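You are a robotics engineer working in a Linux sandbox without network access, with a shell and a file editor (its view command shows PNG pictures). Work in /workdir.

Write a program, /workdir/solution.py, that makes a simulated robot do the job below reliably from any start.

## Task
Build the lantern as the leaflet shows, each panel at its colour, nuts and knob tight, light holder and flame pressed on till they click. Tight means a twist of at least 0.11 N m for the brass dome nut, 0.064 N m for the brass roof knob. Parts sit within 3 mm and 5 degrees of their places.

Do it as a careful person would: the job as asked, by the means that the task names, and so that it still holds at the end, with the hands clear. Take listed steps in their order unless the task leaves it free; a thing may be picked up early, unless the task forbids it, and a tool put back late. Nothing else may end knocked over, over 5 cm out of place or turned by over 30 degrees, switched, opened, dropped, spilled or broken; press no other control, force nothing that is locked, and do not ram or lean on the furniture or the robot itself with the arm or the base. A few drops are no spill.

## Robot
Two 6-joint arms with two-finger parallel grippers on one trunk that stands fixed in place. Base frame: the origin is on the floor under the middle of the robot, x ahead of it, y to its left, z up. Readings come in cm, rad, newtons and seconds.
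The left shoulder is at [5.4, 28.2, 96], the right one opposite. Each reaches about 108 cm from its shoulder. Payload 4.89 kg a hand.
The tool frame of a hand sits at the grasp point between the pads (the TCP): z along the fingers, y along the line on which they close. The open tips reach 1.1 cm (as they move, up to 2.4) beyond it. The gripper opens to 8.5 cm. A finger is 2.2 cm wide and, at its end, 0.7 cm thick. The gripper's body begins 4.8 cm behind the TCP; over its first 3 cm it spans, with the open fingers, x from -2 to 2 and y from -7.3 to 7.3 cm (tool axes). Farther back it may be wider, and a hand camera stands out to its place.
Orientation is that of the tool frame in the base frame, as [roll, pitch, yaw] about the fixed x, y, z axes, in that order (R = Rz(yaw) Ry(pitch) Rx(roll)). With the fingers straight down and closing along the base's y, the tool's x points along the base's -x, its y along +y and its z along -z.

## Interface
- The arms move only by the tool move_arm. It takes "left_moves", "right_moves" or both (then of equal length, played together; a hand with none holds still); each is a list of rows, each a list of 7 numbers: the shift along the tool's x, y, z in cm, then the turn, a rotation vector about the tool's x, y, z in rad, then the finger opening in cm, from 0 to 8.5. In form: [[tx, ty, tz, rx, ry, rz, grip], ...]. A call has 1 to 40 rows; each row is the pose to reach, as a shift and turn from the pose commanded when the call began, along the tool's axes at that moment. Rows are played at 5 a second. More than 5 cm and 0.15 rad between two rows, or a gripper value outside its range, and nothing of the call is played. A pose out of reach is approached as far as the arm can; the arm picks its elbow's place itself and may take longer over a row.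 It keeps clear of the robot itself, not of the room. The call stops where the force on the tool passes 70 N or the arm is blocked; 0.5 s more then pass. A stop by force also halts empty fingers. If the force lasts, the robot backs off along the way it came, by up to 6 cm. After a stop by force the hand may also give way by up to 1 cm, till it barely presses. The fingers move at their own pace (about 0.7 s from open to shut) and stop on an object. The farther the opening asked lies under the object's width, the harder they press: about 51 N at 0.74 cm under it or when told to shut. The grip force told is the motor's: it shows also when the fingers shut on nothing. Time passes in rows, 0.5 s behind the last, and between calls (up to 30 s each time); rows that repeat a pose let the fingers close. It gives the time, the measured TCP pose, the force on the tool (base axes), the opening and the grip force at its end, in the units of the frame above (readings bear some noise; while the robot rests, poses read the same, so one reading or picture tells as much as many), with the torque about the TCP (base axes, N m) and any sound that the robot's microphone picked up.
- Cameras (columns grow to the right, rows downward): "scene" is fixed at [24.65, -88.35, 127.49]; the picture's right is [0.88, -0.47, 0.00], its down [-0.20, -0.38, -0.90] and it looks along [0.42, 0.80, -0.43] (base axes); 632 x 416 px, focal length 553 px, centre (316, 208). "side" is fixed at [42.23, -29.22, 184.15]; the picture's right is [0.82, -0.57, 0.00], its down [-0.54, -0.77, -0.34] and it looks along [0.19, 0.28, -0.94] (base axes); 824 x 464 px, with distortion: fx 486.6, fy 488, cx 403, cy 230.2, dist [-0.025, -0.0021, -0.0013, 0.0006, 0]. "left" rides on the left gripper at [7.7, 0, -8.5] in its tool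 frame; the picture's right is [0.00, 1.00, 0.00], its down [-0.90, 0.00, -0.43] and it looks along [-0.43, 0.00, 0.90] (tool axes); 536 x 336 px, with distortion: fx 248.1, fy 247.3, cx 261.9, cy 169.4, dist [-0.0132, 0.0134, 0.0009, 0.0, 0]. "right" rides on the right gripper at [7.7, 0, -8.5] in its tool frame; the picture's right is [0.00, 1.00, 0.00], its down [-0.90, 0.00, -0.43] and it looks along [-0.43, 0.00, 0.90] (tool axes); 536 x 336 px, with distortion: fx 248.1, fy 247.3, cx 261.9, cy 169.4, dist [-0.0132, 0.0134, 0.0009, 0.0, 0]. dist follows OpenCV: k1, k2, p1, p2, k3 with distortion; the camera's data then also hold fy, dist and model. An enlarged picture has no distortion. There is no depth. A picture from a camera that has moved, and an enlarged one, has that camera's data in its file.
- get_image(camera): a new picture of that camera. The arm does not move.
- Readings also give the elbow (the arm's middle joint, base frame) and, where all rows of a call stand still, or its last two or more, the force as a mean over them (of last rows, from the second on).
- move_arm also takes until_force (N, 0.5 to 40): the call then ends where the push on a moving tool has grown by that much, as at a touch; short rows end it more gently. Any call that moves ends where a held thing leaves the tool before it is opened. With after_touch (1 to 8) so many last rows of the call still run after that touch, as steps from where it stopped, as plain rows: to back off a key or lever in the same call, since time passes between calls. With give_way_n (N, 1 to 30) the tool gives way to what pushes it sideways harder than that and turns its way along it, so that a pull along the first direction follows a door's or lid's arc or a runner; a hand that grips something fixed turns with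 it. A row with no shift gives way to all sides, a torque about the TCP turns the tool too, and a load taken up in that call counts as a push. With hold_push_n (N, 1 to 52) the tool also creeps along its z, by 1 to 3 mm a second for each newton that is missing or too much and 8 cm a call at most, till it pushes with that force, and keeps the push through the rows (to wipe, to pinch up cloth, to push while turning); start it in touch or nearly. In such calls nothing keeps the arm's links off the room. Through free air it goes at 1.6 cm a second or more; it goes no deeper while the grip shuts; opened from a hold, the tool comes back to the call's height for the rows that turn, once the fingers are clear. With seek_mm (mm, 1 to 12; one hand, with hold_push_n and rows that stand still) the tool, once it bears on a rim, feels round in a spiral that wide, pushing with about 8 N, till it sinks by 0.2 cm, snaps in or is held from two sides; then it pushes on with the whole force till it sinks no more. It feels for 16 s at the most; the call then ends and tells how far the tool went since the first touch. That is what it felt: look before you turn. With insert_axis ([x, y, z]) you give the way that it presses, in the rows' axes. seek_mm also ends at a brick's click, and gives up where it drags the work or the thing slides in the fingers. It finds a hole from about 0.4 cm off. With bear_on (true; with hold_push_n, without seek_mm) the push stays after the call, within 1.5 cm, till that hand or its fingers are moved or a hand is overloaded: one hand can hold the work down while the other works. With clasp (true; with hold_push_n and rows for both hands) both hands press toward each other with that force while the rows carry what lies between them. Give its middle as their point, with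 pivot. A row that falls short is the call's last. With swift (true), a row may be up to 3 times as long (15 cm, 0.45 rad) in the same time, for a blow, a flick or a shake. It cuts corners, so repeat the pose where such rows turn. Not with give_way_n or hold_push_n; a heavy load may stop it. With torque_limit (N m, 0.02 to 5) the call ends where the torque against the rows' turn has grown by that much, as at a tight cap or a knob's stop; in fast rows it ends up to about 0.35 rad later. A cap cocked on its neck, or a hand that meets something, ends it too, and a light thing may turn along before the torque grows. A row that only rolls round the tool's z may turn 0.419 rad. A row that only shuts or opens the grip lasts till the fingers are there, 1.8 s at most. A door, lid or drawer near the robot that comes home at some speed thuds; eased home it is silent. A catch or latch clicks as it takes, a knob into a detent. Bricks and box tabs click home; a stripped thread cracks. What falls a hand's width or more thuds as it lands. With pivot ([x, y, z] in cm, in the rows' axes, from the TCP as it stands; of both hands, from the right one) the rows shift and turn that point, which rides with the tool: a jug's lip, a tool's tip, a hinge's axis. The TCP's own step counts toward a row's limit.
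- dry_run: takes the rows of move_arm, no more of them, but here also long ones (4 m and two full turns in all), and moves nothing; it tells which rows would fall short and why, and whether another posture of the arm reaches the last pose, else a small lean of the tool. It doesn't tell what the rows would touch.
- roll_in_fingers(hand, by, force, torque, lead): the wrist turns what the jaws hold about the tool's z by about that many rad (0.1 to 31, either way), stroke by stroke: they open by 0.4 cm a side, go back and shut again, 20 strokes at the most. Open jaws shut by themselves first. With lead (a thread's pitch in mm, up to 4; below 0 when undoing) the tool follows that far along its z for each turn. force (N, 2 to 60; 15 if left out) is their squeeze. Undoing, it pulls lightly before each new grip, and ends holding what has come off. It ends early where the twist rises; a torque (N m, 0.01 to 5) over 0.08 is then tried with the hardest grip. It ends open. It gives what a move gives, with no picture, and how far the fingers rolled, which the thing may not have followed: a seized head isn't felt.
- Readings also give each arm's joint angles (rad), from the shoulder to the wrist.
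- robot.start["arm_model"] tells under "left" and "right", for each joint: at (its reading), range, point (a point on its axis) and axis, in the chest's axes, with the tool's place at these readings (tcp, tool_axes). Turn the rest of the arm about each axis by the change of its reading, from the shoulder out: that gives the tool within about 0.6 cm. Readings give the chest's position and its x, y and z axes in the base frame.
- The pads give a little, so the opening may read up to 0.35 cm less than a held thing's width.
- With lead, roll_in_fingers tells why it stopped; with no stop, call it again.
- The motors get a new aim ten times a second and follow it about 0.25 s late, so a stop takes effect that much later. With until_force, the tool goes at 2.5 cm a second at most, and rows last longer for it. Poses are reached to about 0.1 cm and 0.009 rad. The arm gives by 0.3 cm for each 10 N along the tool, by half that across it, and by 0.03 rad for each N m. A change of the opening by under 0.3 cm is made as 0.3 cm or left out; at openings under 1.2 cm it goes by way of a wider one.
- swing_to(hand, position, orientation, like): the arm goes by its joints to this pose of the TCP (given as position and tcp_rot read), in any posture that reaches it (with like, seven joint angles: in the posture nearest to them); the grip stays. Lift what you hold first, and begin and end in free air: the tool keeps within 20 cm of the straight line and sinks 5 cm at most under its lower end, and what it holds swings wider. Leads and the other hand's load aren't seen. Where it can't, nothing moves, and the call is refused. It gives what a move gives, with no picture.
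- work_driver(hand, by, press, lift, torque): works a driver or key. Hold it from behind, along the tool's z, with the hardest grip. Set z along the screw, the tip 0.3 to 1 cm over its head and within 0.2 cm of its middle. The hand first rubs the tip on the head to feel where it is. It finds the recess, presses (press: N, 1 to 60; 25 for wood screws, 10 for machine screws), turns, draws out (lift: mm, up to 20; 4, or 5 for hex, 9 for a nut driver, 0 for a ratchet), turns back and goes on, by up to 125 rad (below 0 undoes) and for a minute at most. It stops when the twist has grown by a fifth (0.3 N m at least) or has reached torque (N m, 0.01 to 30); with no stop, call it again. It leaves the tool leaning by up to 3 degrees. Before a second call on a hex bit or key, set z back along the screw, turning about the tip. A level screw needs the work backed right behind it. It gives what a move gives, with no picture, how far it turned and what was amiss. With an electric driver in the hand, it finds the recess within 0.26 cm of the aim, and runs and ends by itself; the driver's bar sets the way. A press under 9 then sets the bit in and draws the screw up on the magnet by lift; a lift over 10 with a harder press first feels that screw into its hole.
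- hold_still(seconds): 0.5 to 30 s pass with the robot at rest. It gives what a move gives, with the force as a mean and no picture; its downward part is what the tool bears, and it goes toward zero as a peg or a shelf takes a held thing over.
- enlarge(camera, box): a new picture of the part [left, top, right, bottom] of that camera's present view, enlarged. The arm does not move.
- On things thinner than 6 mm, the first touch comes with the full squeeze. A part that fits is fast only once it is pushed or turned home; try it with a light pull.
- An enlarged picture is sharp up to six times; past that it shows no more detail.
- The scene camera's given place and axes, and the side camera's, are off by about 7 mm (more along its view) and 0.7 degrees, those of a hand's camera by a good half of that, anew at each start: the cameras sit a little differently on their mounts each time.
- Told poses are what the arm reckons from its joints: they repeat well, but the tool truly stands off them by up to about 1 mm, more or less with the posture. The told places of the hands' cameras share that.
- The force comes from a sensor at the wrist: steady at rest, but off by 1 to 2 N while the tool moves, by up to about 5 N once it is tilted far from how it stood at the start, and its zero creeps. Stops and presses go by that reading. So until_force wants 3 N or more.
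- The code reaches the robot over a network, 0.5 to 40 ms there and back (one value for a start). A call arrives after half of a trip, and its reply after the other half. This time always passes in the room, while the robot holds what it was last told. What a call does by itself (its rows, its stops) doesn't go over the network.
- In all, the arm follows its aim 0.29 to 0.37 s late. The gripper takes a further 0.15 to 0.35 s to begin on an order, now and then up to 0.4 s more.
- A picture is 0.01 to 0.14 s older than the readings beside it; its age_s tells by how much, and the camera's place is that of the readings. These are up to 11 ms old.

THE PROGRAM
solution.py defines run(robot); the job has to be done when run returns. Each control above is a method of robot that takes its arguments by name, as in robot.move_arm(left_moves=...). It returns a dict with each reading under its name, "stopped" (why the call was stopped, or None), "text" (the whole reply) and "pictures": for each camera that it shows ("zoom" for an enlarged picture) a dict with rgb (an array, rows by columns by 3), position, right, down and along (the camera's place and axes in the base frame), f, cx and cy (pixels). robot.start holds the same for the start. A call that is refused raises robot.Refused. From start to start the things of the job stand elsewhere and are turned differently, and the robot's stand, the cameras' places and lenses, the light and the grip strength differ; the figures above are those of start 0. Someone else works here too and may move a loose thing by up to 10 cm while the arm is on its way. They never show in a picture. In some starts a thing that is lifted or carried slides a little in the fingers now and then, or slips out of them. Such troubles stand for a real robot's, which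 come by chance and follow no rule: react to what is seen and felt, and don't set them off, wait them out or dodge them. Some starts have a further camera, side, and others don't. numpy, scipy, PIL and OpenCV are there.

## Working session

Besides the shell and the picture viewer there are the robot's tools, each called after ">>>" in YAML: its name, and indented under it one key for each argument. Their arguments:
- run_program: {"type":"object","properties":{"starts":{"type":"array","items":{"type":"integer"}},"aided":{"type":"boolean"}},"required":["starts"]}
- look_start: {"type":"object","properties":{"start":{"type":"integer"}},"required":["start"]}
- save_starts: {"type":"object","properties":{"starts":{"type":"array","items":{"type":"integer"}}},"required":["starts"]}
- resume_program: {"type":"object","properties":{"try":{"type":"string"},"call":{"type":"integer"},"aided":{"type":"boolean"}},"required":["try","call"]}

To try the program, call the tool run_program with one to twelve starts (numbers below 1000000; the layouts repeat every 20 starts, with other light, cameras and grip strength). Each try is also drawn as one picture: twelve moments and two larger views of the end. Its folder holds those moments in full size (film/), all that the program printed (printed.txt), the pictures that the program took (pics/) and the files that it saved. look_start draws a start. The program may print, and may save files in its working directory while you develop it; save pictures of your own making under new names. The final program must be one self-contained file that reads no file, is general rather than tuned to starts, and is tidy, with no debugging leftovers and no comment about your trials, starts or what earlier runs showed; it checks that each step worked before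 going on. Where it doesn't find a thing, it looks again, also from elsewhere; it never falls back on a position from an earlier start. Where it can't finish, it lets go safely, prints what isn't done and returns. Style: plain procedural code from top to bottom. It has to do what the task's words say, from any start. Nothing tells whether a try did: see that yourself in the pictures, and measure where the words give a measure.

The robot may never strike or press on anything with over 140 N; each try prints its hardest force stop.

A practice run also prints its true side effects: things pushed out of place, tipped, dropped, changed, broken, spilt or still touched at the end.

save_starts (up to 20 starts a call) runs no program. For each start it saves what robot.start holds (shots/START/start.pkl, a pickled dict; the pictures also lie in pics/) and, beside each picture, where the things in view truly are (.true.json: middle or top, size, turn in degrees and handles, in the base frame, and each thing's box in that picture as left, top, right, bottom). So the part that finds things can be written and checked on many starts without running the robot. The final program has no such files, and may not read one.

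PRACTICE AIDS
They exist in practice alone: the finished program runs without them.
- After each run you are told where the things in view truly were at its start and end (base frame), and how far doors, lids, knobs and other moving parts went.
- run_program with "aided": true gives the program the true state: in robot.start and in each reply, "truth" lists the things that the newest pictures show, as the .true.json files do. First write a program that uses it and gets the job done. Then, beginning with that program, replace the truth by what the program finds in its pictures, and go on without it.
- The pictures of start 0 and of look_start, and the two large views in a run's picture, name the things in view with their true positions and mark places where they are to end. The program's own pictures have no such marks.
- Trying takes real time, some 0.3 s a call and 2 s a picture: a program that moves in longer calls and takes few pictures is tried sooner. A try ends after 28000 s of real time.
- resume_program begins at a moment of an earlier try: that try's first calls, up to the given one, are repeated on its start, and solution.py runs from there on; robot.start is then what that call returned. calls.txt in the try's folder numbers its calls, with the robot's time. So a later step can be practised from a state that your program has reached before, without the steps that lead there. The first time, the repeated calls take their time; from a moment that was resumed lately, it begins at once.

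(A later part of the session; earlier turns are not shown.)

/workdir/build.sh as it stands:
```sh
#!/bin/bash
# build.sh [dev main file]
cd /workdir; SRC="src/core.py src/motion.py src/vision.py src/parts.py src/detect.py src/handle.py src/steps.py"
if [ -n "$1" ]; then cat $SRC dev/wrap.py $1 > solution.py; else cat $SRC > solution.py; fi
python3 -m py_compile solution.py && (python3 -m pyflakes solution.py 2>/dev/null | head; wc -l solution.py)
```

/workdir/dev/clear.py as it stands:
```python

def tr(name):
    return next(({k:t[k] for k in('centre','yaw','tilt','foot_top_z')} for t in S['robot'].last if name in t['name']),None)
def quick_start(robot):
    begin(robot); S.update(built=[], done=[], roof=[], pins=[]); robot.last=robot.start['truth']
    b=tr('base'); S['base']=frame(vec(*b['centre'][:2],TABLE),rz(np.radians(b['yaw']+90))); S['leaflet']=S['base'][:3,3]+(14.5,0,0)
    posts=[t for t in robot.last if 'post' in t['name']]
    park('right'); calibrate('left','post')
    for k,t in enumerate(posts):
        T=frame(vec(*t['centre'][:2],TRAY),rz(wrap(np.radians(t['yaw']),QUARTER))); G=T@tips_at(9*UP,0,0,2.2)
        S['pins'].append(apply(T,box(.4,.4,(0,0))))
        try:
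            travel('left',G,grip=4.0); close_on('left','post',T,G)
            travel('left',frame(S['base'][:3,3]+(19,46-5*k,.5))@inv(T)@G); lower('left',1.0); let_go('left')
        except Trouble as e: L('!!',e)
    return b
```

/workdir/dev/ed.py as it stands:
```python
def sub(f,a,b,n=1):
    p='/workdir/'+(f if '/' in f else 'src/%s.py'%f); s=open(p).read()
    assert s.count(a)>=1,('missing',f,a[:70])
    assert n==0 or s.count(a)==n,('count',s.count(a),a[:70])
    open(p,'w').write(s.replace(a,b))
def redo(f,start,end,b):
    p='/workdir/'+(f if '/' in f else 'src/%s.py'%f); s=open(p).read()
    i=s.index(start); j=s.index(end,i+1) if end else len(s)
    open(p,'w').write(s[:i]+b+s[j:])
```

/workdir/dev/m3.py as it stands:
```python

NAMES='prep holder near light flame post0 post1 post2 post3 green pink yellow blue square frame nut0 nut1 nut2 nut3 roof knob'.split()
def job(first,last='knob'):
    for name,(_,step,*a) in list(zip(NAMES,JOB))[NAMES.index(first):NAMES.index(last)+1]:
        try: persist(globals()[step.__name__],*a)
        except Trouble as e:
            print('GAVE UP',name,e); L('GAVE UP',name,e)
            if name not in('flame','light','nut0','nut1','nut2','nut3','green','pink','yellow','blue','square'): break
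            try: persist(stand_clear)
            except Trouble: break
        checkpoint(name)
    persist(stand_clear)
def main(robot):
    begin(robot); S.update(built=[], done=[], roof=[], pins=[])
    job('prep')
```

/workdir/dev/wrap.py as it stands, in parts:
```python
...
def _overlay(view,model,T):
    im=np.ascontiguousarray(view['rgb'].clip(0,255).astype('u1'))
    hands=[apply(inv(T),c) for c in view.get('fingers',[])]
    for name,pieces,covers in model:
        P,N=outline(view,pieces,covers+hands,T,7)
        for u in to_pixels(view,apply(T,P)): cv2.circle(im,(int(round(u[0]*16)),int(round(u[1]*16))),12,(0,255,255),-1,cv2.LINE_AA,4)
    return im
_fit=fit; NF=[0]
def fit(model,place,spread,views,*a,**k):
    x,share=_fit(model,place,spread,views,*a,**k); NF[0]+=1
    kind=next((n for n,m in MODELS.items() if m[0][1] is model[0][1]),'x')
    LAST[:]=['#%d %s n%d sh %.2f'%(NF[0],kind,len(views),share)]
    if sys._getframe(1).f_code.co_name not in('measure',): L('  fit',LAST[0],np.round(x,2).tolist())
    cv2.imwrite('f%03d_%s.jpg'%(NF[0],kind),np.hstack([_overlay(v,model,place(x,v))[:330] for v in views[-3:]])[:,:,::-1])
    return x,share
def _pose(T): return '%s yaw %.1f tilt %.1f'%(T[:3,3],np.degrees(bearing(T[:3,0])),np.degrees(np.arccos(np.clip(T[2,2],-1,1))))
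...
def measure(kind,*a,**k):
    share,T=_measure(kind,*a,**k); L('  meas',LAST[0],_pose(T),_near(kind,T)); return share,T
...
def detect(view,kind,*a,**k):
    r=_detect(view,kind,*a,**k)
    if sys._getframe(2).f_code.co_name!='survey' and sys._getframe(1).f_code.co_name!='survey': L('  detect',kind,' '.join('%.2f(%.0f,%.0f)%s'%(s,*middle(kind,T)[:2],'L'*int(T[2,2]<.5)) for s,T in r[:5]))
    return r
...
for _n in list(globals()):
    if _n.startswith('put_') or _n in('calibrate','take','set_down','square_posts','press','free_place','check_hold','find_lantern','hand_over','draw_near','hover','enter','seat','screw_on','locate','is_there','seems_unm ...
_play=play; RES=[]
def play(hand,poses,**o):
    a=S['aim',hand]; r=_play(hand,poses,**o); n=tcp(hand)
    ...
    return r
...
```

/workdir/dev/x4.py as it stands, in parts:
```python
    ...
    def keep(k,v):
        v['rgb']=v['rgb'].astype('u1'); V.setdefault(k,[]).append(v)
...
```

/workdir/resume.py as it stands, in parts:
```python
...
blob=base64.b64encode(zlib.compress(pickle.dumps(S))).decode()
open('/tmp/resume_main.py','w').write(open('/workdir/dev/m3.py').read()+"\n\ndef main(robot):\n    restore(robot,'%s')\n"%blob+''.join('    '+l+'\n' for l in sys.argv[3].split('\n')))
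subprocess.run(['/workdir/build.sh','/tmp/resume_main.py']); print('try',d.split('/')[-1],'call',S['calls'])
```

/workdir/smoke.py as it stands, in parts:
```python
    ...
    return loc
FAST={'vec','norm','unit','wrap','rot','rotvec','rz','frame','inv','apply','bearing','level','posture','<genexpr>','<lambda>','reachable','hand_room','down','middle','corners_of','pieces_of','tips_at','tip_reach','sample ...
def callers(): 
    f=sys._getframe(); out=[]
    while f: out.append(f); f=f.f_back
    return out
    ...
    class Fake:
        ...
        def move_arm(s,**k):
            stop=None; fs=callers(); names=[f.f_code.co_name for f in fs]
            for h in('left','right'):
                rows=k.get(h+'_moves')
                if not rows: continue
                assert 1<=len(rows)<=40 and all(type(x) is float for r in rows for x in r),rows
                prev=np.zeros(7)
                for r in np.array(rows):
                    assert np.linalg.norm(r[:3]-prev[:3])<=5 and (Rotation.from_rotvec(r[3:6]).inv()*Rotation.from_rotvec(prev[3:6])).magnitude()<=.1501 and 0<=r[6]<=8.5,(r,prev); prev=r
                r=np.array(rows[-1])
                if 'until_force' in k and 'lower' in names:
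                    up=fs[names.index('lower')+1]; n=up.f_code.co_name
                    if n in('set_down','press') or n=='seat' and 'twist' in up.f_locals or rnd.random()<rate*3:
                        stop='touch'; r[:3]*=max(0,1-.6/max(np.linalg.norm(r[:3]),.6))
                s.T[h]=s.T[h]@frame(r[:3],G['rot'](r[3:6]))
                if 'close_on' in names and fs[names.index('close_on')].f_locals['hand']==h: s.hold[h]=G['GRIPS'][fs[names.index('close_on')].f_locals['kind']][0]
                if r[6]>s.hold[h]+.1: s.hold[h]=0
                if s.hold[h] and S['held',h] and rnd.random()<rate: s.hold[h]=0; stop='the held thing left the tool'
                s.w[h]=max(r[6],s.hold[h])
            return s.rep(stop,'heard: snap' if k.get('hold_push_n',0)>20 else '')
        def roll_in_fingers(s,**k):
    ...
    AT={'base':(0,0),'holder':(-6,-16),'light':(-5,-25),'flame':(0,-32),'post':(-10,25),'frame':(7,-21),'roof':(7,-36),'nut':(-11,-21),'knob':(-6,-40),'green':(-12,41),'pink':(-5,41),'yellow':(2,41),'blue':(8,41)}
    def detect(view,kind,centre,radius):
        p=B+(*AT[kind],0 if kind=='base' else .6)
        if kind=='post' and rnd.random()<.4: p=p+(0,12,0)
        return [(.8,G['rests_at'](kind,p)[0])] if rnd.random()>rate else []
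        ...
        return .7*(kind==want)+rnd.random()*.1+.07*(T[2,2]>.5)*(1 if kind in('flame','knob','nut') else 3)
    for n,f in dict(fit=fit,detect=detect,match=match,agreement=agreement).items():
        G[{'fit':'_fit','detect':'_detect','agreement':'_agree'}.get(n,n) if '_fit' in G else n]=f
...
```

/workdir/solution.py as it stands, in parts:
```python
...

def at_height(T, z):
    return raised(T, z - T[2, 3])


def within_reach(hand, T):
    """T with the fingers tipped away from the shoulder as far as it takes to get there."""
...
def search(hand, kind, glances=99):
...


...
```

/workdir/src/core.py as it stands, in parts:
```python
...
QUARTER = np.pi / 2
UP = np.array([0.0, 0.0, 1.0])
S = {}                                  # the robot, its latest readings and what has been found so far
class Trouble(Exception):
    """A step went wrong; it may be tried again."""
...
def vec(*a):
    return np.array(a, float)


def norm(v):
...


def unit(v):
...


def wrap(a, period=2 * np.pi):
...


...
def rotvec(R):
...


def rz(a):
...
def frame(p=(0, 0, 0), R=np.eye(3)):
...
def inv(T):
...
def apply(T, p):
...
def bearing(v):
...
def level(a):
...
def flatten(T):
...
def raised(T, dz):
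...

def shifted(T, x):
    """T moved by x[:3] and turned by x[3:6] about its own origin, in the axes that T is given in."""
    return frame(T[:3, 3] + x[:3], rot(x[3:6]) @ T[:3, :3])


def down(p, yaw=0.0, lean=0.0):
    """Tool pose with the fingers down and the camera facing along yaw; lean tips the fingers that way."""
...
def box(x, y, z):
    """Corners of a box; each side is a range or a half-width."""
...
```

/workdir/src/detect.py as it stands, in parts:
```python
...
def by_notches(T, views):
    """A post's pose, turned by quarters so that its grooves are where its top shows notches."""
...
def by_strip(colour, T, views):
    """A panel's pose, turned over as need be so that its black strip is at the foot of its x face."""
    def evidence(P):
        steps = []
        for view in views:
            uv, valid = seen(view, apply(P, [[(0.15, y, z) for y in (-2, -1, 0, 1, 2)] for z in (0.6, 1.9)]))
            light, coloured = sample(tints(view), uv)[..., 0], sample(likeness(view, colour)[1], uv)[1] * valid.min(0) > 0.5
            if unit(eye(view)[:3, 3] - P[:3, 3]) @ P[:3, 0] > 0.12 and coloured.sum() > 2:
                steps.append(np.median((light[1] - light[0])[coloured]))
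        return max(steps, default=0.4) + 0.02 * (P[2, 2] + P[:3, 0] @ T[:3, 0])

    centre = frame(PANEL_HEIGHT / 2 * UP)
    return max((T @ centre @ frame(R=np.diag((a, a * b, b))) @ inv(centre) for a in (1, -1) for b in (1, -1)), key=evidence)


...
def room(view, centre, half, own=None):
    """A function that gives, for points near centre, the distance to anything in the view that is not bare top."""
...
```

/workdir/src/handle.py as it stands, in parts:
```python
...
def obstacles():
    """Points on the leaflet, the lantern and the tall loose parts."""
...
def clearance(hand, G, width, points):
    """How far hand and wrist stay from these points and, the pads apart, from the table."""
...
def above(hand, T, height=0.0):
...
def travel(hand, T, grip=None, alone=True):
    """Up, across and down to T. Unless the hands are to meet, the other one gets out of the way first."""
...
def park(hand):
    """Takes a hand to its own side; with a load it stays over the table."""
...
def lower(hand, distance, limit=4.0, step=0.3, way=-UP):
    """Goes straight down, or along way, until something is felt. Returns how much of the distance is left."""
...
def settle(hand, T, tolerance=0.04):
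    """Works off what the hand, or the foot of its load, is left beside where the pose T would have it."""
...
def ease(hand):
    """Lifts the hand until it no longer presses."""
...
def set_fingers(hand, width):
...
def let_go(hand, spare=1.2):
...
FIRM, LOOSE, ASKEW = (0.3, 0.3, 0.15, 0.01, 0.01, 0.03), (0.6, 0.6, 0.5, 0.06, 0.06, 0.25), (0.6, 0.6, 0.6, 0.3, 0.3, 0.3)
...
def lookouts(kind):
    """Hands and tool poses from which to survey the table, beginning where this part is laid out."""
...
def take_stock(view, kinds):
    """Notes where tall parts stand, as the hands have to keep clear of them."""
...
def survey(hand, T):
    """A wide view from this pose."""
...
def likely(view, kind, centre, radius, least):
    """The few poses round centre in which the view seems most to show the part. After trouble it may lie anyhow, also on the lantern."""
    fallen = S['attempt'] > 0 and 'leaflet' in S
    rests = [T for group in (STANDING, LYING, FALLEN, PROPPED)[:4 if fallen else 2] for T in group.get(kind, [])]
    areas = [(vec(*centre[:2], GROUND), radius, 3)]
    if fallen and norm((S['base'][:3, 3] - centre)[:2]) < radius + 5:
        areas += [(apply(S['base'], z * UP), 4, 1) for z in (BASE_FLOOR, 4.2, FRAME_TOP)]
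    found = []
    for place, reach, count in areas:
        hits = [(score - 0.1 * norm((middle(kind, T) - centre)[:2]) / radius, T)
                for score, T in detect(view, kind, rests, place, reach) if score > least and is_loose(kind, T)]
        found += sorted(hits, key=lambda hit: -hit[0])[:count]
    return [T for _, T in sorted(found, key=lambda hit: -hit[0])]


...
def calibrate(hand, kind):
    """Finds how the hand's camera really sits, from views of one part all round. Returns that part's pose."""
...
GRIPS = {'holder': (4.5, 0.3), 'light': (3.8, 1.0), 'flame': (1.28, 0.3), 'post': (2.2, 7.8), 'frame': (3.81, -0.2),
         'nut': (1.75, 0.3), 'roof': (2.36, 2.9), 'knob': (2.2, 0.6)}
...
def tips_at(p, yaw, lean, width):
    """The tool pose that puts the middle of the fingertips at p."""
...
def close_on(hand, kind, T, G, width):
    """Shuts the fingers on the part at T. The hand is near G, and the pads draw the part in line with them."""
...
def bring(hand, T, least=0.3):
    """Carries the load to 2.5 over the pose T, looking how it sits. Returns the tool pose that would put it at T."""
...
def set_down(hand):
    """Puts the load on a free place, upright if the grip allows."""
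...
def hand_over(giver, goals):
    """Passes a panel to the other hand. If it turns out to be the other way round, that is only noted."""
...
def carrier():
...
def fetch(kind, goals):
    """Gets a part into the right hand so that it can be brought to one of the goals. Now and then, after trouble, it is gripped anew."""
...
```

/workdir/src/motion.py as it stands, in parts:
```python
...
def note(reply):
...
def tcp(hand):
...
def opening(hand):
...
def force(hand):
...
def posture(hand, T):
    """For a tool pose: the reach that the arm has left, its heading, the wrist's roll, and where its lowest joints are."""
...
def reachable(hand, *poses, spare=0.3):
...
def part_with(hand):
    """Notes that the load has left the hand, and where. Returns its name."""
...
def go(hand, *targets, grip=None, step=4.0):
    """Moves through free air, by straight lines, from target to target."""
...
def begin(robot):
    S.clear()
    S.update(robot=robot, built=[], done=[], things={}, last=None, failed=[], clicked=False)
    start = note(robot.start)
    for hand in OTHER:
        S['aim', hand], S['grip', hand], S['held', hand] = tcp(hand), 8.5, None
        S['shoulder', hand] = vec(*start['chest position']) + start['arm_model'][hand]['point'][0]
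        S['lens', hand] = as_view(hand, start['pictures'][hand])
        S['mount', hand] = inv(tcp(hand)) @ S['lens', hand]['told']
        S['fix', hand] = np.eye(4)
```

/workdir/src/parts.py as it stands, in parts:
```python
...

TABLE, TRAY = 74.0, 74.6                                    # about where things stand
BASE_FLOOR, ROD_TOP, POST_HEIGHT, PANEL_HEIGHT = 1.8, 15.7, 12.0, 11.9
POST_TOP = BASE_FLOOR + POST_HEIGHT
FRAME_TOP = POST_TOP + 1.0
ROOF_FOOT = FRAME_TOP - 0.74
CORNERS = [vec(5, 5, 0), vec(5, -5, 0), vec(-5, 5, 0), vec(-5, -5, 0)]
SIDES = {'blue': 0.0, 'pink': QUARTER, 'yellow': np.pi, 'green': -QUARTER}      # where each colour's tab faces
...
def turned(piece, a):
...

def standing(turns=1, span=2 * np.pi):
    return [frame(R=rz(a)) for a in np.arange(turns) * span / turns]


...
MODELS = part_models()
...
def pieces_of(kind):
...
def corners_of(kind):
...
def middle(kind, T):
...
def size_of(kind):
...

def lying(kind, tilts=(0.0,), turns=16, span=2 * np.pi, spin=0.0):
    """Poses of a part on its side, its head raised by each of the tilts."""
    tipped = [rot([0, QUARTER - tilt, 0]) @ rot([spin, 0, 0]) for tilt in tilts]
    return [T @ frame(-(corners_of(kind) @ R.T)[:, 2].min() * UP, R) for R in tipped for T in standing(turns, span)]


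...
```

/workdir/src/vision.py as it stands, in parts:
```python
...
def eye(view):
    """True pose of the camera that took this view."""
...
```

```bash
cd /workdir && cat > src/steps.py <<'EOF'


# ---------------------------------------------------------------- the lantern

def on_base(z, xy=(0, 0, 0), yaw=0.0):
    return S['base'] @ frame(xy + z * UP, rz(yaw))


def post_place(a, z=BASE_FLOOR):
    """Pose of the post that is turned by a on the base, so that its grooves face its neighbours."""
    return on_base(z, rz(a) @ (-5, 5, 0), a)


def all_round(T, turns):
    return [T @ M for M in standing(turns)]


def record(kind, T):
    S['done'].append((kind, inv(S['base']) @ T))
    S['built'] += [apply(inv(S['base']) @ T, piece) for piece in pieces_of(kind)]


def sight(wanted):
    """Measures things on the lantern, given as (kind, expected pose), from opposite sides. Gives None for what is not there."""
    targets = [(apply(T, POST_HEIGHT * UP), 2.2) if kind == 'post' else (middle(kind, T), size_of(kind) + 0.8) for kind, T in wanted]
    over = np.mean([point for point, _ in targets], 0)
    ahead = bearing(over - S['shoulder', 'right'])
    views = []
    for yaw in sorted((ahead + 1.4, ahead - 1.7), key=lambda a: abs(wrap(a - bearing(-S['aim', 'right'][:3, 0])))):
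        travel('right', above('right', raised(down(over, yaw), 6)), grip=None if S['held', 'right'] else 8.5)
        views.append([look('right', point, radius) for point, radius in targets])
    found = []
    for (kind, T), pair in zip(wanted, zip(*views)):
        share, T = measure(kind, T, list(pair), FIRM if kind != 'post' else (0.3, 0.3, 0.15, 0.004, 0.004, 0.08))
        found.append(None if share < 0.27 else by_notches(T, pair) if kind == 'post' else T)
    return found


def refined(*wanted):
    """The poses of things on the lantern: as they are seen, or else as they are expected."""
    return [T if P is None else P for (_, T), P in zip(wanted, sight(wanted))]


def rod_tops(corners):
    return [T[:3, 3] for T in refined(*[('rod', on_base(ROD_TOP, c)) for c in corners])]


def landmark():
    """The part that shows best where the lantern stands, and its height."""
    return ('top', POST_TOP) if any(kind == 'frame' for kind, _ in S['done']) else ('base', 0.0)


def find_lantern():
    """Measures anew where the lantern stands. Returns how far it has moved."""
    (kind, z), before = landmark(), S['base']
    T, = sight([(kind, on_base(z))])
    if T is None:
        quality, T, _ = examine(kind, on_base(z), 11)
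        T, = refined((kind, T if quality > 0.75 else on_base(z)))
    yaw = bearing(before[:3, 0])
    S['base'] = frame(vec(*T[:2, 3], before[2, 3]), rz(yaw + wrap(bearing(T[:3, 0]) - yaw, QUARTER)))
    return max(norm(apply(S['base'], c) - apply(before, c)) for c in CORNERS)


def seems_unmoved():
    kind, z = landmark()
    share, T = measure(kind, on_base(z), [look('right', on_base(z)[:3, 3], 10)], FIRM)
    return share > 0.27 and norm((T - on_base(z))[:2, 3]) < 0.3


def was_left_at(T):
    """Whether the part in question last left the fingers about over T."""
    return S['last'] is not None and not carrier() and norm((S['last'] - T)[:2, 3]) < 4


def is_there(kind, T, leeway=0.33):
    """Looks whether the part that last left the fingers sits at T."""
    P = sight([(kind, T)])[0] if was_left_at(T) else None
    if P is None:
        return False
    miss = middle(kind, P) - middle(kind, T)
    square = kind not in ('post', 'frame', 'roof') or abs(wrap(bearing(P[:3, 0]) - bearing(T[:3, 0]))) < 0.3
    return square and norm(miss[:2]) < 0.45 and abs(miss[2]) < leeway and P[2, 2] > 0.997


def handiest(poses, width):
    """Of these tool poses, the one that leaves the right hand and its wrist the most room."""
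    tall = obstacles()
    poses = [G for G in poses if reachable('right', G)]
    if not poses:
        raise Trouble('the hand cannot get to the place on the lantern')
    return min(poses, key=lambda G: abs(posture('right', G)[2]) - 0.3 * posture('right', G)[0] - 3 * min(clearance('right', G, width, tall), 2.5))


def hover(goals):
    """Brings the load to whichever of these poses, just over its seat, suits the hand best. Returns the tool's pose."""
    kind, H = S['held', 'right'][0], check_hold('right')
    G = handiest([T @ inv(H) for T in goals], opening('right') + 1.2)
    travel('right', above('right', G))
    if kind != 'frame' and not seems_unmoved() and find_lantern() > 0.3:
        raise Trouble('the lantern has been moved')
    G = bring('right', G @ H)
    short = lower('right', 2.5)
    return raised(G, short + 0.4) if short > 0.2 else G


def enter(G, depth, push=3.0):
    """Lowers the load from G by depth. Where it lands on a rim, it pecks at places further and further round."""
    kind, H = S['held', 'right']
    spread, twist = (0.5 if kind in SIDES else 1, 1, 1), 0.015 * (kind in ('frame', 'roof', *SIDES))
    for k in range(25):
        there = G @ H @ frame(0.06 * k ** 0.5 * level(2.4 * k) * spread, rz(twist * wrap(k, 3))) @ inv(H)
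        go('right', at_height(S['aim', 'right'], G[2, 3]), there)
        settle('right', there)
        if lower('right', S['aim', 'right'][2, 3] - G[2, 3] + depth, push, 0.12) < 0.2:
            return
    raise Trouble('the %s does not go in' % kind)


def seat(T, inward=0.0):
    """Lowers the load until it rests, which should be at the height of T. If it stops short, it is wiggled."""
    kind, H = S['held', 'right']

    def left():
        return (tcp('right') @ H)[2, 3] - T[2, 3]

    if left() > 2.0:
        lower('right', left() - 1.5, 8.0, 0.45)
    towards = inward * unit((S['base'][:3, 3] - tcp('right')[:3, 3]) * (1, 1, 0) + 1e-9)
    for twist in (0.0, 0.04, -0.08, 0.04):
        play('right', [shifted(S['aim', 'right'], np.r_[towards + 0.1 * UP, 0, 0, twist * (kind == 'post')])] * 2)
        lower('right', left() + 0.6, 5.0, 0.15)
        if left() < 0.25:
            break
    if left() > 1.0 + 0.25 * np.ptp(corners_of(kind)[:, 2]):
        raise Trouble('the %s does not go down to its place' % kind)


def leave(kind, T):
    let_go('right')
    if not is_there(kind, T):
        raise Trouble('the %s does not sit at its place' % kind)


def press(T, width, pushes, turns=4):
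    """Presses on the point T with the fingertips, harder and harder, till it clicks. Returns how far above T they end."""
    G = handiest([P @ tips_at((0, 0, 0), 0, 0, width) for P in all_round(T, turns)], width)
    travel('right', raised(G, 4.0), grip=width)
    settle('right', raised(G, 4.0))
    high = lower('right', S['aim', 'right'][2, 3] - G[2, 3] + 0.6, 5.0, 0.2) - 0.6
    for push in pushes:
        if high > -0.4 and not S['clicked']:
            yielding = frame(0.015 * force('right') * (1, 1, 0)) @ S['aim', 'right']
            play('right', [yielding] * 10, hold_push_n=push)
    high = tcp('right')[2, 3] - G[2, 3]
    ease('right')
    go('right', raised(S['aim', 'right'], 2.0))
    return high


def click_home(kind, T, top, width):
    high = press(raised(T, top), width, (12, 22, 32, 42, 52))
    if not (S['clicked'] and abs(high) < 0.6):
        S['clicked'] = False
        raise Trouble('the %s does not click home' % kind)
    record(kind, T)


def put_holder():
    if not (S['clicked'] or is_there('holder', on_base(BASE_FLOOR + 0.1))):
        find_lantern()
        goals = all_round(on_base(2.8), 24)
        fetch('holder', goals)
        enter(hover(goals), 0.75, 10.0)
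        lower('right', 0.8, 4.0, 0.15)
        let_go('right')
    click_home('holder', on_base(BASE_FLOOR), 0.3, 1.3)


def draw_near():
    """Slides the lantern, by the holder, as far as it takes for the right hand to reach over all four rods."""
    tops = [down(on_base(ROD_TOP + 13.5, c)[:3, 3]) for c in CORNERS]
    way = next((d for d in np.arange(0, 9, 0.5) if all(posture('right', frame((-d, 0, 0)) @ T)[0] > 0.7 for T in tops)), 9)
    if way > 0.5:
        width, height = GRIPS['holder']
        G = handiest([on_base(BASE_FLOOR) @ tips_at(height * UP, a, 0, width) for a in SIDES.values()], width + 1.2)
        travel('right', raised(G, 2.0), grip=width + 1.2)
        if lower('right', 2.0) > 0.3:
            raise Trouble('something is in the way of the fingers at the holder')
        set_fingers('right', 0.0)
        go('right', frame((-way, 0, 0)) @ S['aim', 'right'], step=0.4)
        S['base'] = frame((-way, 0, 0)) @ S['base']
        set_fingers('right', width + 1.2)
        find_lantern()


def put_light():
    if not is_there('light', on_base(2.3)):
        goals = all_round(raised(flatten(*refined(('holder', on_base(BASE_FLOOR)))), 1.8), 24)
        fetch('light', goals)
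        enter(hover(goals), 0.95)
        lower('right', 0.9, 4.0, 0.15)
        leave('light', on_base(2.3))
    record('light', on_base(2.3))


def put_flame():
    T = flatten(*refined(('light', on_base(2.3))))
    if not (S['clicked'] or is_there('flame', on_base(4.85))):
        goals = all_round(raised(T, 3.45), 24)
        fetch('flame', goals)
        enter(hover(goals), 0.85, 10.0)
        lower('right', 0.7, 4.0, 0.15)
        let_go('right')
    click_home('flame', frame(vec(*T[:2, 3], on_base(4.68)[2, 3]), S['base'][:3, :3]), 2.05, 0.7)


def put_post(a):
    if not is_there('post', post_place(a)):
        goals = [frame(rod_tops([rz(a) @ (-5, 5, 0)])[0] + 0.4 * UP, post_place(a)[:3, :3])]
        fetch('post', goals)
        enter(hover(goals), 1.2)
        seat(post_place(a), 0.05)
        leave('post', post_place(a))
    record('post', post_place(a))


def put_panel(colour):
    a = SIDES[colour]
    place = on_base(BASE_FLOOR, 5 * level(a), a)
    if not was_left_at(place):
        posts = refined(('post', post_place(a - QUARTER)), ('post', post_place(a + np.pi)))
        ends = apply(posts[0], (0.85, 0, POST_HEIGHT)), apply(posts[1], (0, -0.85, POST_HEIGHT))
        goals = [frame((ends[0] + ends[1]) / 2 + 0.4 * UP, rz(bearing(ends[0] - ends[1]) - QUARTER))]
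        fetch(colour, goals)
        enter(hover(goals), 1.2)
        seat(place)
        let_go('right')
    elif not is_there(colour, place, 0.6):
        S['last'] = frame(4.5 * level(bearing(place[:3, 0]))) @ place
        raise Trouble('the %s panel is not in its grooves' % colour)
    if abs(press(raised(place, PANEL_HEIGHT), 0.0, (10,), 2)) > 0.33:
        S['last'] = frame(4.5 * level(bearing(place[:3, 0]))) @ place
        raise Trouble('the %s panel does not sit at its place' % colour)
    record(colour, place)


def square_posts():
    """Turns back any post that the panels have twisted, holding it by the strip of its top that is outside them."""
    for _ in range(3):
        find_lantern()
        posts = zip(SIDES.values(), refined(*[('post', post_place(a)) for a in SIDES.values()]))
        twisted = [(a, T) for a, T in posts if abs(wrap(bearing(T[:3, 0]) - bearing(post_place(a)[:3, 0]), QUARTER)) > 0.045]
        if not twisted:
            return
        for a, T in twisted:
            square = frame(T[:3, 3], post_place(a)[:3, :3])
            G = handiest([square @ tips_at((*xy, POST_HEIGHT - 1.0), yaw + b, 0, 2.2)
                          for xy, yaw in (((0, 1.55), QUARTER), ((-1.55, 0), 0)) for b in (0, np.pi)], 3.0)
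            travel('right', raised(G, 3.5), grip=3.0)
            settle('right', raised(G, 3.5))
            if lower('right', 3.5) < 0.3:
                set_fingers('right', 2.0)
                set_fingers('right', 3.0)


def put_frame():
    if not is_there('frame', on_base(POST_TOP)):
        tops = np.array(rod_tops(CORNERS))
        arms = (tops - tops.mean(0)) @ (1, 1j, 0) / (np.array(CORNERS) @ (1, 1j, 0))
        goals = all_round(frame(tops.mean(0) + 0.4 * UP, rz(np.angle(arms.mean()))), 4)
        fetch('frame', goals)
        enter(hover(goals), 1.2)
        seat(on_base(POST_TOP))
        leave('frame', on_base(POST_TOP))
    record('frame', on_base(POST_TOP))


def screw_on(kind, T, top, torque):
    """Sets a nut or knob on the thread that ends at top, and turns it down to T until it is tight."""
    width, height = GRIPS[kind]
    seated = frame(vec(*top[:2], T[2, 3])) @ tips_at((height + 0.05) * UP, 0, 0, width)
    if is_there(kind, raised(T, 0.25), 0.5):
        G = handiest([shifted(seated, (0, 0, 0.25, 0, 0, a)) for a in np.arange(12) * np.pi / 6], width + 1.2)
        travel('right', raised(G, 2.5), grip=width + 1.2)
        lower('right', 2.5)
    else:
        goals = all_round(frame(top + 0.4 * UP), 12)
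        fetch(kind, goals)
        settle('right', hover(goals))
        lower('right', 1.6, 3.0, 0.1)
        part_with('right')
    for _ in range(7):
        before = tcp('right')
        reply = note(S['robot'].roll_in_fingers(hand='right', by=13, force=15, torque=torque, lead=0.8))
        S['aim', 'right'], S['grip', 'right'] = tcp('right'), opening('right')
        if reply['stopped']:
            break
        lower('right', tcp('right')[2, 3] - max(before[2, 3] - 0.16, seated[2, 3]), 3.0, 0.1)
        settle('right', before)
    if 'torque asked for' not in (reply['stopped'] or '') or not is_there(kind, T):
        raise Trouble('the %s does not go tight' % kind)
    record(kind, T)


def put_nut(corner):
    screw_on('nut', on_base(FRAME_TOP, corner), rod_tops([corner])[0], 0.16)


def put_roof():
    if not is_there('roof', on_base(ROOF_FOOT)):
        goals = all_round(raised(flatten(*refined(('frame', on_base(POST_TOP)))), 1.4), 4)
        fetch('roof', goals)
        enter(hover(goals), 0.95)
        seat(on_base(ROOF_FOOT))
        leave('roof', on_base(ROOF_FOOT))
    record('roof', on_base(ROOF_FOOT))


def put_knob():
    screw_on('knob', on_base(ROOF_FOOT + 3.96), refined(('roof', on_base(ROOF_FOOT)))[0][:3, 3] + 4.85 * UP, 0.1)


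# ---------------------------------------------------------------- the job

def back_off():
    """Opens empty fingers and lifts the hands. If both are empty, the lantern is measured anew, as it may have been pushed."""
    for hand in ('right', 'left'):
        if not S['held', hand] and S['grip', hand] < opening(hand) + 0.1:
            let_go(hand)
        go(hand, above(hand, S['aim', hand]))
    if 'leaflet' in S and not carrier():
        find_lantern()


def persist(step, *arguments):
    """Does a step. When it goes wrong, the hands back off and it begins again from where things now are."""
    S.update(last=None, failed=[], clicked=False)
    troubles = []
    while len(troubles) < 12 and sum('not to be found' in trouble for trouble in troubles) < 2:
        S['attempt'] = len(troubles)
        try:
            if troubles:
                back_off()
            return step(*arguments)
        except (Trouble, S['robot'].Refused) as trouble:
            troubles.append(str(trouble))
    raise Trouble(troubles[-1])


def get_bearings():
    S['base'] = calibrate('right', 'base')
    S['leaflet'] = S['base'][:3, 3] + (14.5, 0, 0)
    take_stock(survey(*lookouts('roof')[0]), ['roof'])
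    calibrate('left', 'post')
    take_stock(survey(*lookouts('post')[0]), ['post', *SIDES])


def stand_clear():
    """Puts down whatever a hand still holds, and takes both hands away from the lantern."""
    if carrier() and S['width', carrier()] > 8:
        hand_over(carrier(), [])
    if carrier():
        set_down(carrier())
    park('left')
    park('right')


JOB = [('finding the base', get_bearings), ('light holder', put_holder), ('drawing the base near', draw_near),
       ('tea light', put_light), ('flame', put_flame),
       *[('post', put_post, a) for a in (-QUARTER, np.pi, 0.0, QUARTER)],
       *[(colour + ' panel', put_panel, colour) for colour in ('green', 'pink', 'yellow', 'blue')],
       ('squaring the posts', square_posts), ('top frame', put_frame),
       *[('nut', put_nut, CORNERS[k]) for k in (0, 3, 1, 2)], ('roof', put_roof), ('knob', put_knob)]


def run(robot):
    begin(robot)
    for number, (_, step, *arguments) in enumerate(JOB):
        try:
            persist(step, *arguments)
        except Trouble as trouble:
            print('Stopped: %s. Not done: %s.' % (trouble, ', '.join(name for name, *_ in JOB[number:])))
            break
    else:
        print('The lantern is built.')
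    try:
        persist(stand_clear)
    except Trouble as trouble:
        print('The hands could not be taken away: %s.' % trouble)
EOF
python3 - <<'EOF'
exec(open('/workdir/dev/ed.py').read())
sub('core','''def shifted(T, x):''','''def at_height(T, z):
    return raised(T, z - T[2, 3])


def shifted(T, x):''')
sub('parts','''TABLE, TRAY = 74.0, 74.6                                    # about where things stand
''','''TABLE, TRAY = 74.0, 74.6                                    # about where things stand
GROUND = (TABLE + TRAY) / 2
''')
sub('parts','''def standing(turns=1''','''RIM = [turned(box((6.2, 7.0), 7.0, (0.4, 2.25)), a) for a in SIDES.values()]


def standing(turns=1''')
sub('parts','''def lying(kind''','''def lowest(kind, T):
    return apply(T, corners_of(kind))[:, 2].min()


def turned_over(kind, T, flip=(1, -1, -1)):
    """T with two of the part's axes reversed about its middle."""
    centre = frame(middle(kind, np.eye(4)))
    return T @ centre @ frame(R=np.diag(flip)) @ inv(centre)


def lying(kind''')
sub('detect','''    centre = frame(PANEL_HEIGHT / 2 * UP)
    return max((T @ centre @ frame(R=np.diag((a, a * b, b))) @ inv(centre) for a in (1, -1) for b in (1, -1)), key=evidence)''',
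'''    return max((turned_over(colour, T, (a, a * b, b)) for a in (1, -1) for b in (1, -1)), key=evidence)''')
sub('motion',"last=None, failed=[], clicked=False)","last=None, failed=[], attempt=0, clicked=False)")
sub('handle',"fallen = S['attempt'] > 0 and 'leaflet' in S","fallen = (S['attempt'] > 0 or least < 0.4) and 'leaflet' in S")
# dev files
sub('dev/m3.py',"begin(robot); S.update(built=[], done=[], roof=[], pins=[])","begin(robot)")
sub('dev/clear.py',"begin(robot); S.update(built=[], done=[], roof=[], pins=[]); ","begin(robot); ")
sub('dev/clear.py',"S['pins'].append(apply(T,box(.4,.4,(0,0))))","S['things']['pin',k]=apply(T,box(.4,.4,(0,2)))")
sub('dev/clear.py',"close_on('left','post',T,G)","close_on('left','post',T,G,2.2)")
sub('dev/wrap.py',"    if sys._getframe(1).f_code.co_name not in('measure',): L(","    if sys._getframe(1).f_code.co_name=='refit': return x,share\n    if sys._getframe(1).f_code.co_name not in('measure',): L(")
sub('dev/wrap.py',"if sys._getframe(2).f_code.co_name!='survey' and sys._getframe(1).f_code.co_name!='survey': L('  detect',kind,' '.join('%.2f(%.0f,%.0f)%s'%(s,*middle(kind,T)[:2],'L'*int(T[2,2]<.5)) for s,T in r[:5]))",
 "if r and sys._getframe(2).f_code.co_name!='survey': L('  detect',kind,'z%.1f'%a[1][2],' '.join('%.2f(%.0f,%.0f)%s'%(s,*middle(kind,T)[:2],'t%d'%np.degrees(np.arccos(np.clip(T[2,2],-1,1))) if T[2,2]<.99 else '') for s,T in r[:5]))")
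sub('dev/wrap.py',"'back_off','get_bearings')","'back_off','get_bearings','straddle','bring')")
sub('dev/wrap.py',"'free_place','check_hold',","'free_place',")
sub('dev/wrap.py',"_play=play;","""_check=check_hold
def check_hold(hand,*a):
    kind,H=S['held',hand]; n=NF[0]; keep={}
    global look
    l0=look
    def l1(*a,**k): keep['v']=l0(*a,**k); return keep['v']
    look=l1
    try: return _check(hand,*a)
    except Trouble as e: L('!! check_hold',e); raise
    finally:
        look=l0
        if S['held',hand] and 'v' in keep:
            N=S['held',hand][1]; v=keep['v']; T=inv(eye(v))@v['tool']@N
            sh=_fit(MODELS[kind],lambda x,view:T,[1e-4],[v],(.05,))[1]
            L('  hold #%d'%NF[0],hand[0],kind,'fits',NF[0]-n,'sh %.2f'%sh,'d',apply(N@inv(H),(0,0,1.2))-(0,0,1.2),'rot',rotvec((N@inv(H))[:3,:3]))
            cv2.imwrite('f%03d_hold.jpg'%NF[0],_overlay(v,MODELS[kind],T)[:,:,::-1])
_choose=choose_grip
def choose_grip(kind,*a):
    r=_choose(kind,*a); G=r[2]; L('  grip',r[0],G[:3,3],'z',G[:3,2],'x',G[:3,0],'w',r[3],r[4]); return r
_meeting=meeting
def meeting(*a):
    r=_meeting(*a); G=r[0]@r[1]; L('  meeting',G[:3,3],'takes',G[:3,2],'gives',(r[0]@inv(S['held',a[0]][1]))[:3,2],'tips',apply(r[1],(0,0,2.36)),'views',len(r[2])); return r
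_examine=examine
def examine(kind,*a):
    r=_examine(kind,*a); L('  examined',kind,'q %.2f'%r[0],_pose(r[1])); return r
_play=play;""")
s=open('/workdir/smoke.py').read()
i=s.index("    def detect(view"); j=s.index("    for n,f in dict(fit")
s=s[:i]+'''    def detect(view,kind,rests,centre,radius):
        if centre[2]>75: return []
        p=B+(*AT[kind],0 if kind=='base' else .6)
        if kind=='post' and rnd.random()<.4: p=p+(0,12,0)
        if S['last'] is not None and radius==13: p=vec(*centre[:2],74.3)
        if S['attempt'] and radius==13 and max(abs((p-B)[:2]))<14: p=B+(-10,rnd.choice((15,-17)),0)
        T=rests[0]
        if kind in('flame','knob') and S['last'] is None: T=G['LYING'][kind][rnd.randrange(16)]
        elif S['attempt'] and 'take_stock' not in [f.f_code.co_name for f in callers()]: T=rnd.choice(G['FALLEN'].get(kind,rests)[:20])
        want[0]=frame(p-G['middle'](kind,T)*(1,1,0))@T
        return [(.8,want[0])] if rnd.random()>rate else []
    want=[None]
    def match(views,kind,rests,p,half):
        f=next((f for f in callers() if f.f_code.co_name=='examine'),None)
        return [(.8,f.f_locals['guess'])] if f else [(.8,want[0])]
    def agreement(kind,T,views):
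        fs=callers(); want=next(f for f in fs if f.f_code.co_name=='examine').f_locals['kind']
        return .7*(kind==want)+rnd.random()*.1
'''+s[j:]
s=s.replace("G['GRIPS'][fs[names.index('close_on')].f_locals['kind']][0]","fs[names.index('close_on')].f_locals['width']")
s=s.replace("if r[6]>s.hold[h]+.1: s.hold[h]=0","if r[6]>min(8.4,s.hold[h]+.1): s.hold[h]=0")
s=s.replace("if n in('set_down','press') or n=='seat' and 'twist' in up.f_locals or rnd.random()<rate*3:\n                        stop='touch'; r[:3]*=max(0,1-.6/max(np.linalg.norm(r[:3]),.6))",
 "if n in('set_down','press') or n=='seat' and 'twist' in up.f_locals or rnd.random()<rate*3:\n                        d=2.5 if n=='set_down' else .6; stop='touch'; r[:3]*=max(0,1-d/max(np.linalg.norm(r[:3]),d))")
s=s.replace("'hand_room',","'hand_gap','hand_boxes','filled','box','lowest','clearance','<listcomp>',")
open('/workdir/smoke.py','w').write(s)
EOF
./build.sh dev/m3.py && time python3 smoke.py 0 1 | tail -40; python3 - <<'EOF'
import re
L=open('/tmp/smoke/log.txt').read().split('\n')
for l in L:
    if re.search('!!|grip |meeting|free_place [^lr]|-> free',l): print(re.sub(' +',' ',l)[:170])
EOF
```

```text
1834 solution.py
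not run 1510 set_fingers('right', width + 1.2)
not run 1511 find_lantern()
not run 1556 elif not is_there(colour, place, 0.6):
not run 1557 S['last'] = frame(4.5 * level(bearing(place[:3, 0]))) @ place
not run 1560 S['last'] = frame(4.5 * level(bearing(place[:3, 0]))) @ place
not run 1573 for a, T in twisted:
not run 1574 square = frame(T[:3, 3], post_place(a)[:3, :3])
not run 1575 G = handiest([square @ tips_at((*xy, POST_HEIGHT - 1.0), yaw + b, 0, 2.2)
not run 1576 for xy, yaw in (((0, 1.55), QUARTER), ((-1.55, 0), 0)) for b in (0, np.pi)], 3.0)
not run 1577 travel('right', raised(G, 3.5), grip=3.0)
not run 1578 settle('right', raised(G, 3.5))
not run 1579 if lower('right', 3.5) < 0.3:
not run 1580 set_fingers('right', 2.0)
not run 1581 set_fingers('right', 3.0)
not run 1601 G = handiest([shifted(seated, (0, 0, 0.25, 0, 0, a)) for a in np.arange(12) * np.pi / 6], 
not run 1602 travel('right', raised(G, 2.5), grip=width + 1.2)
not run 1603 lower('right', 2.5)
not run 1645 for hand in ('right', 'left'):
not run 1646 if not S['held', hand] and S['grip', hand] < opening(hand) + 0.1:
not run 1647 let_go(hand)
not run 1648 go(hand, above(hand, S['aim', hand]))
not run 1649 if 'leaflet' in S and not carrier():
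not run 1650 find_lantern()
not run 1661 back_off()
not run 1663 except (Trouble, S['robot'].Refused) as trouble:
not run 1664 troubles.append(str(trouble))
not run 1679 hand_over(carrier(), [])
not run 1681 set_down(carrier())
not run 1695 begin(robot)
not run 1696 for number, (_, step, *arguments) in enumerate(JOB):
not run 1697 try:
not run 1698 persist(step, *arguments)
not run 1699 except Trouble as trouble:
not run 1700 print('Stopped: %s. Not done: %s.' % (trouble, ', '.join(name for name, *_ in JOB[number:]
not run 1701 break
not run 1703 print('The lantern is built.')
not run 1704 try:
not run 1705 persist(stand_clear)
not run 1706 except Trouble as trouble:
not run 1707 print('The hands could not be taken away: %s.' % trouble)
 46 45.0 grip right [ 68. -28. 77.05] z [ 0. 0. -1.] x [-1. 0. 0.] w 4.5 5.9
 86 85.0 grip right [ 69. -37. 77.84] z [ 0. 0. -1.] x [-0.97 0.26 0. ] w 3.8 5.199999999999999
 124 123.0 grip right [ 74. -42.15 77.32] z [-0. -0.56 -0.83] x [-0. -0.83 0.56] w 1.28 2.6799999999999997
 140 139.0 -> free_place [ 65.3 -60. 75.25] yaw 177.7 tilt 90.0
 157 156.0 grip right [ 64. -60. 76.99] z [ 0. 0. -1.] x [-0.87 0.5 0. ] w 1.28 2.6799999999999997
 199 198.0 grip right [64. 13. 84.76] z [ 0. 0. -1.] x [-0. -1. 0.] w 2.2 3.6
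 241 240.0 grip right [64. 13. 84.76] z [ 0. 0. -1.] x [ 1. -0. 0.] w 2.2 3.6
 285 284.0 grip right [64. 13. 84.76] z [ 0. 0. -1.] x [-1. 0. 0.] w 2.2 3.6
 327 326.0 grip right [64. 13. 84.76] z [ 0. 0. -1.] x [-0. 1. 0.] w 2.2 3.6
 370 369.0 grip right [62. 29. 84.87] z [ 0. 0. -1.] x [ 1. -0. 0.] w 0.3 1.7
 416 415.0 grip left [64.95 29. 81.28] z [ 0.87 0. -0.5 ] x [-0.5 -0. -0.87] w 0.3 1.7
 424 423.0 meeting [69.5 2.5 96.02] takes [ 0. 0. -1.] gives [ 0.43 -0.75 -0.5 ] tips [0. 0. 7.91] views 1
 477 476.0 grip left [71.95 29. 81.28] z [ 0.87 0. -0.5 ] x [-0.5 -0. -0.87] w 0.3 1.7
 485 484.0 meeting [69.5 2.5 96.02] takes [ 0. 0. -1.] gives [ 0.43 -0.75 -0.5 ] tips [0. 0. 7.91] views 1
 538 537.0 grip left [77.95 29. 81.28] z [ 0.87 0. -0.5 ] x [-0.5 -0. -0.87] w 0.3 1.7
 546 545.0 meeting [69.5 2.5 96.02] takes [ 0. 0. -1.] gives [ 0.43 -0.75 -0.5 ] tips [0. 0. 7.91] views 1
 618 617.0 grip right [ 81. -27.9 76.64] z [ 0. 0. -1.] x [-1. 0. 0.] w 3.81 5.21
 656 655.0 grip right [ 63. -33. 77.28] z [ 0. 0. -1.] x [-0.97 0.26 0. ] w 1.75 3.15
 692 691.0 grip right [ 63. -33. 77.28] z [ 0. 0. -1.] x [-0.97 0.26 0. ] w 1.75 3.15
 728 727.0 grip right [ 63. -33. 77.28] z [ 0. 0. -1.] x [-1. 0. 0.] w 1.75 3.15
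 764 763.0 grip right [ 63. -33. 77.28] z [ 0. 0. -1.] x [-0.97 0.26 0. ] w 1.75 3.15
 800 799.0 grip right [ 81. -48. 79.85] z [ 0. 0. -1.] x [-1. 0. 0.] w 2.36 3.76
 839 838.0 grip right [ 67.15 -51.65 77.29] z [ 0.26 -0.11 -0.96] x [-0.89 0.37 -0.28] w 2.2 3.6
 850 849.0 -> free_place [ 60.07 -42. 74.64] yaw 180.0 tilt 2.9
 867 866.0 grip right [ 60. -42. 77.26] z [ 0. 0. -1.] x [-0.97 0.26 0. ] w 2.2 3.6
real	0m7.389s
user	0m7.107s
sys	0m0.201s
```

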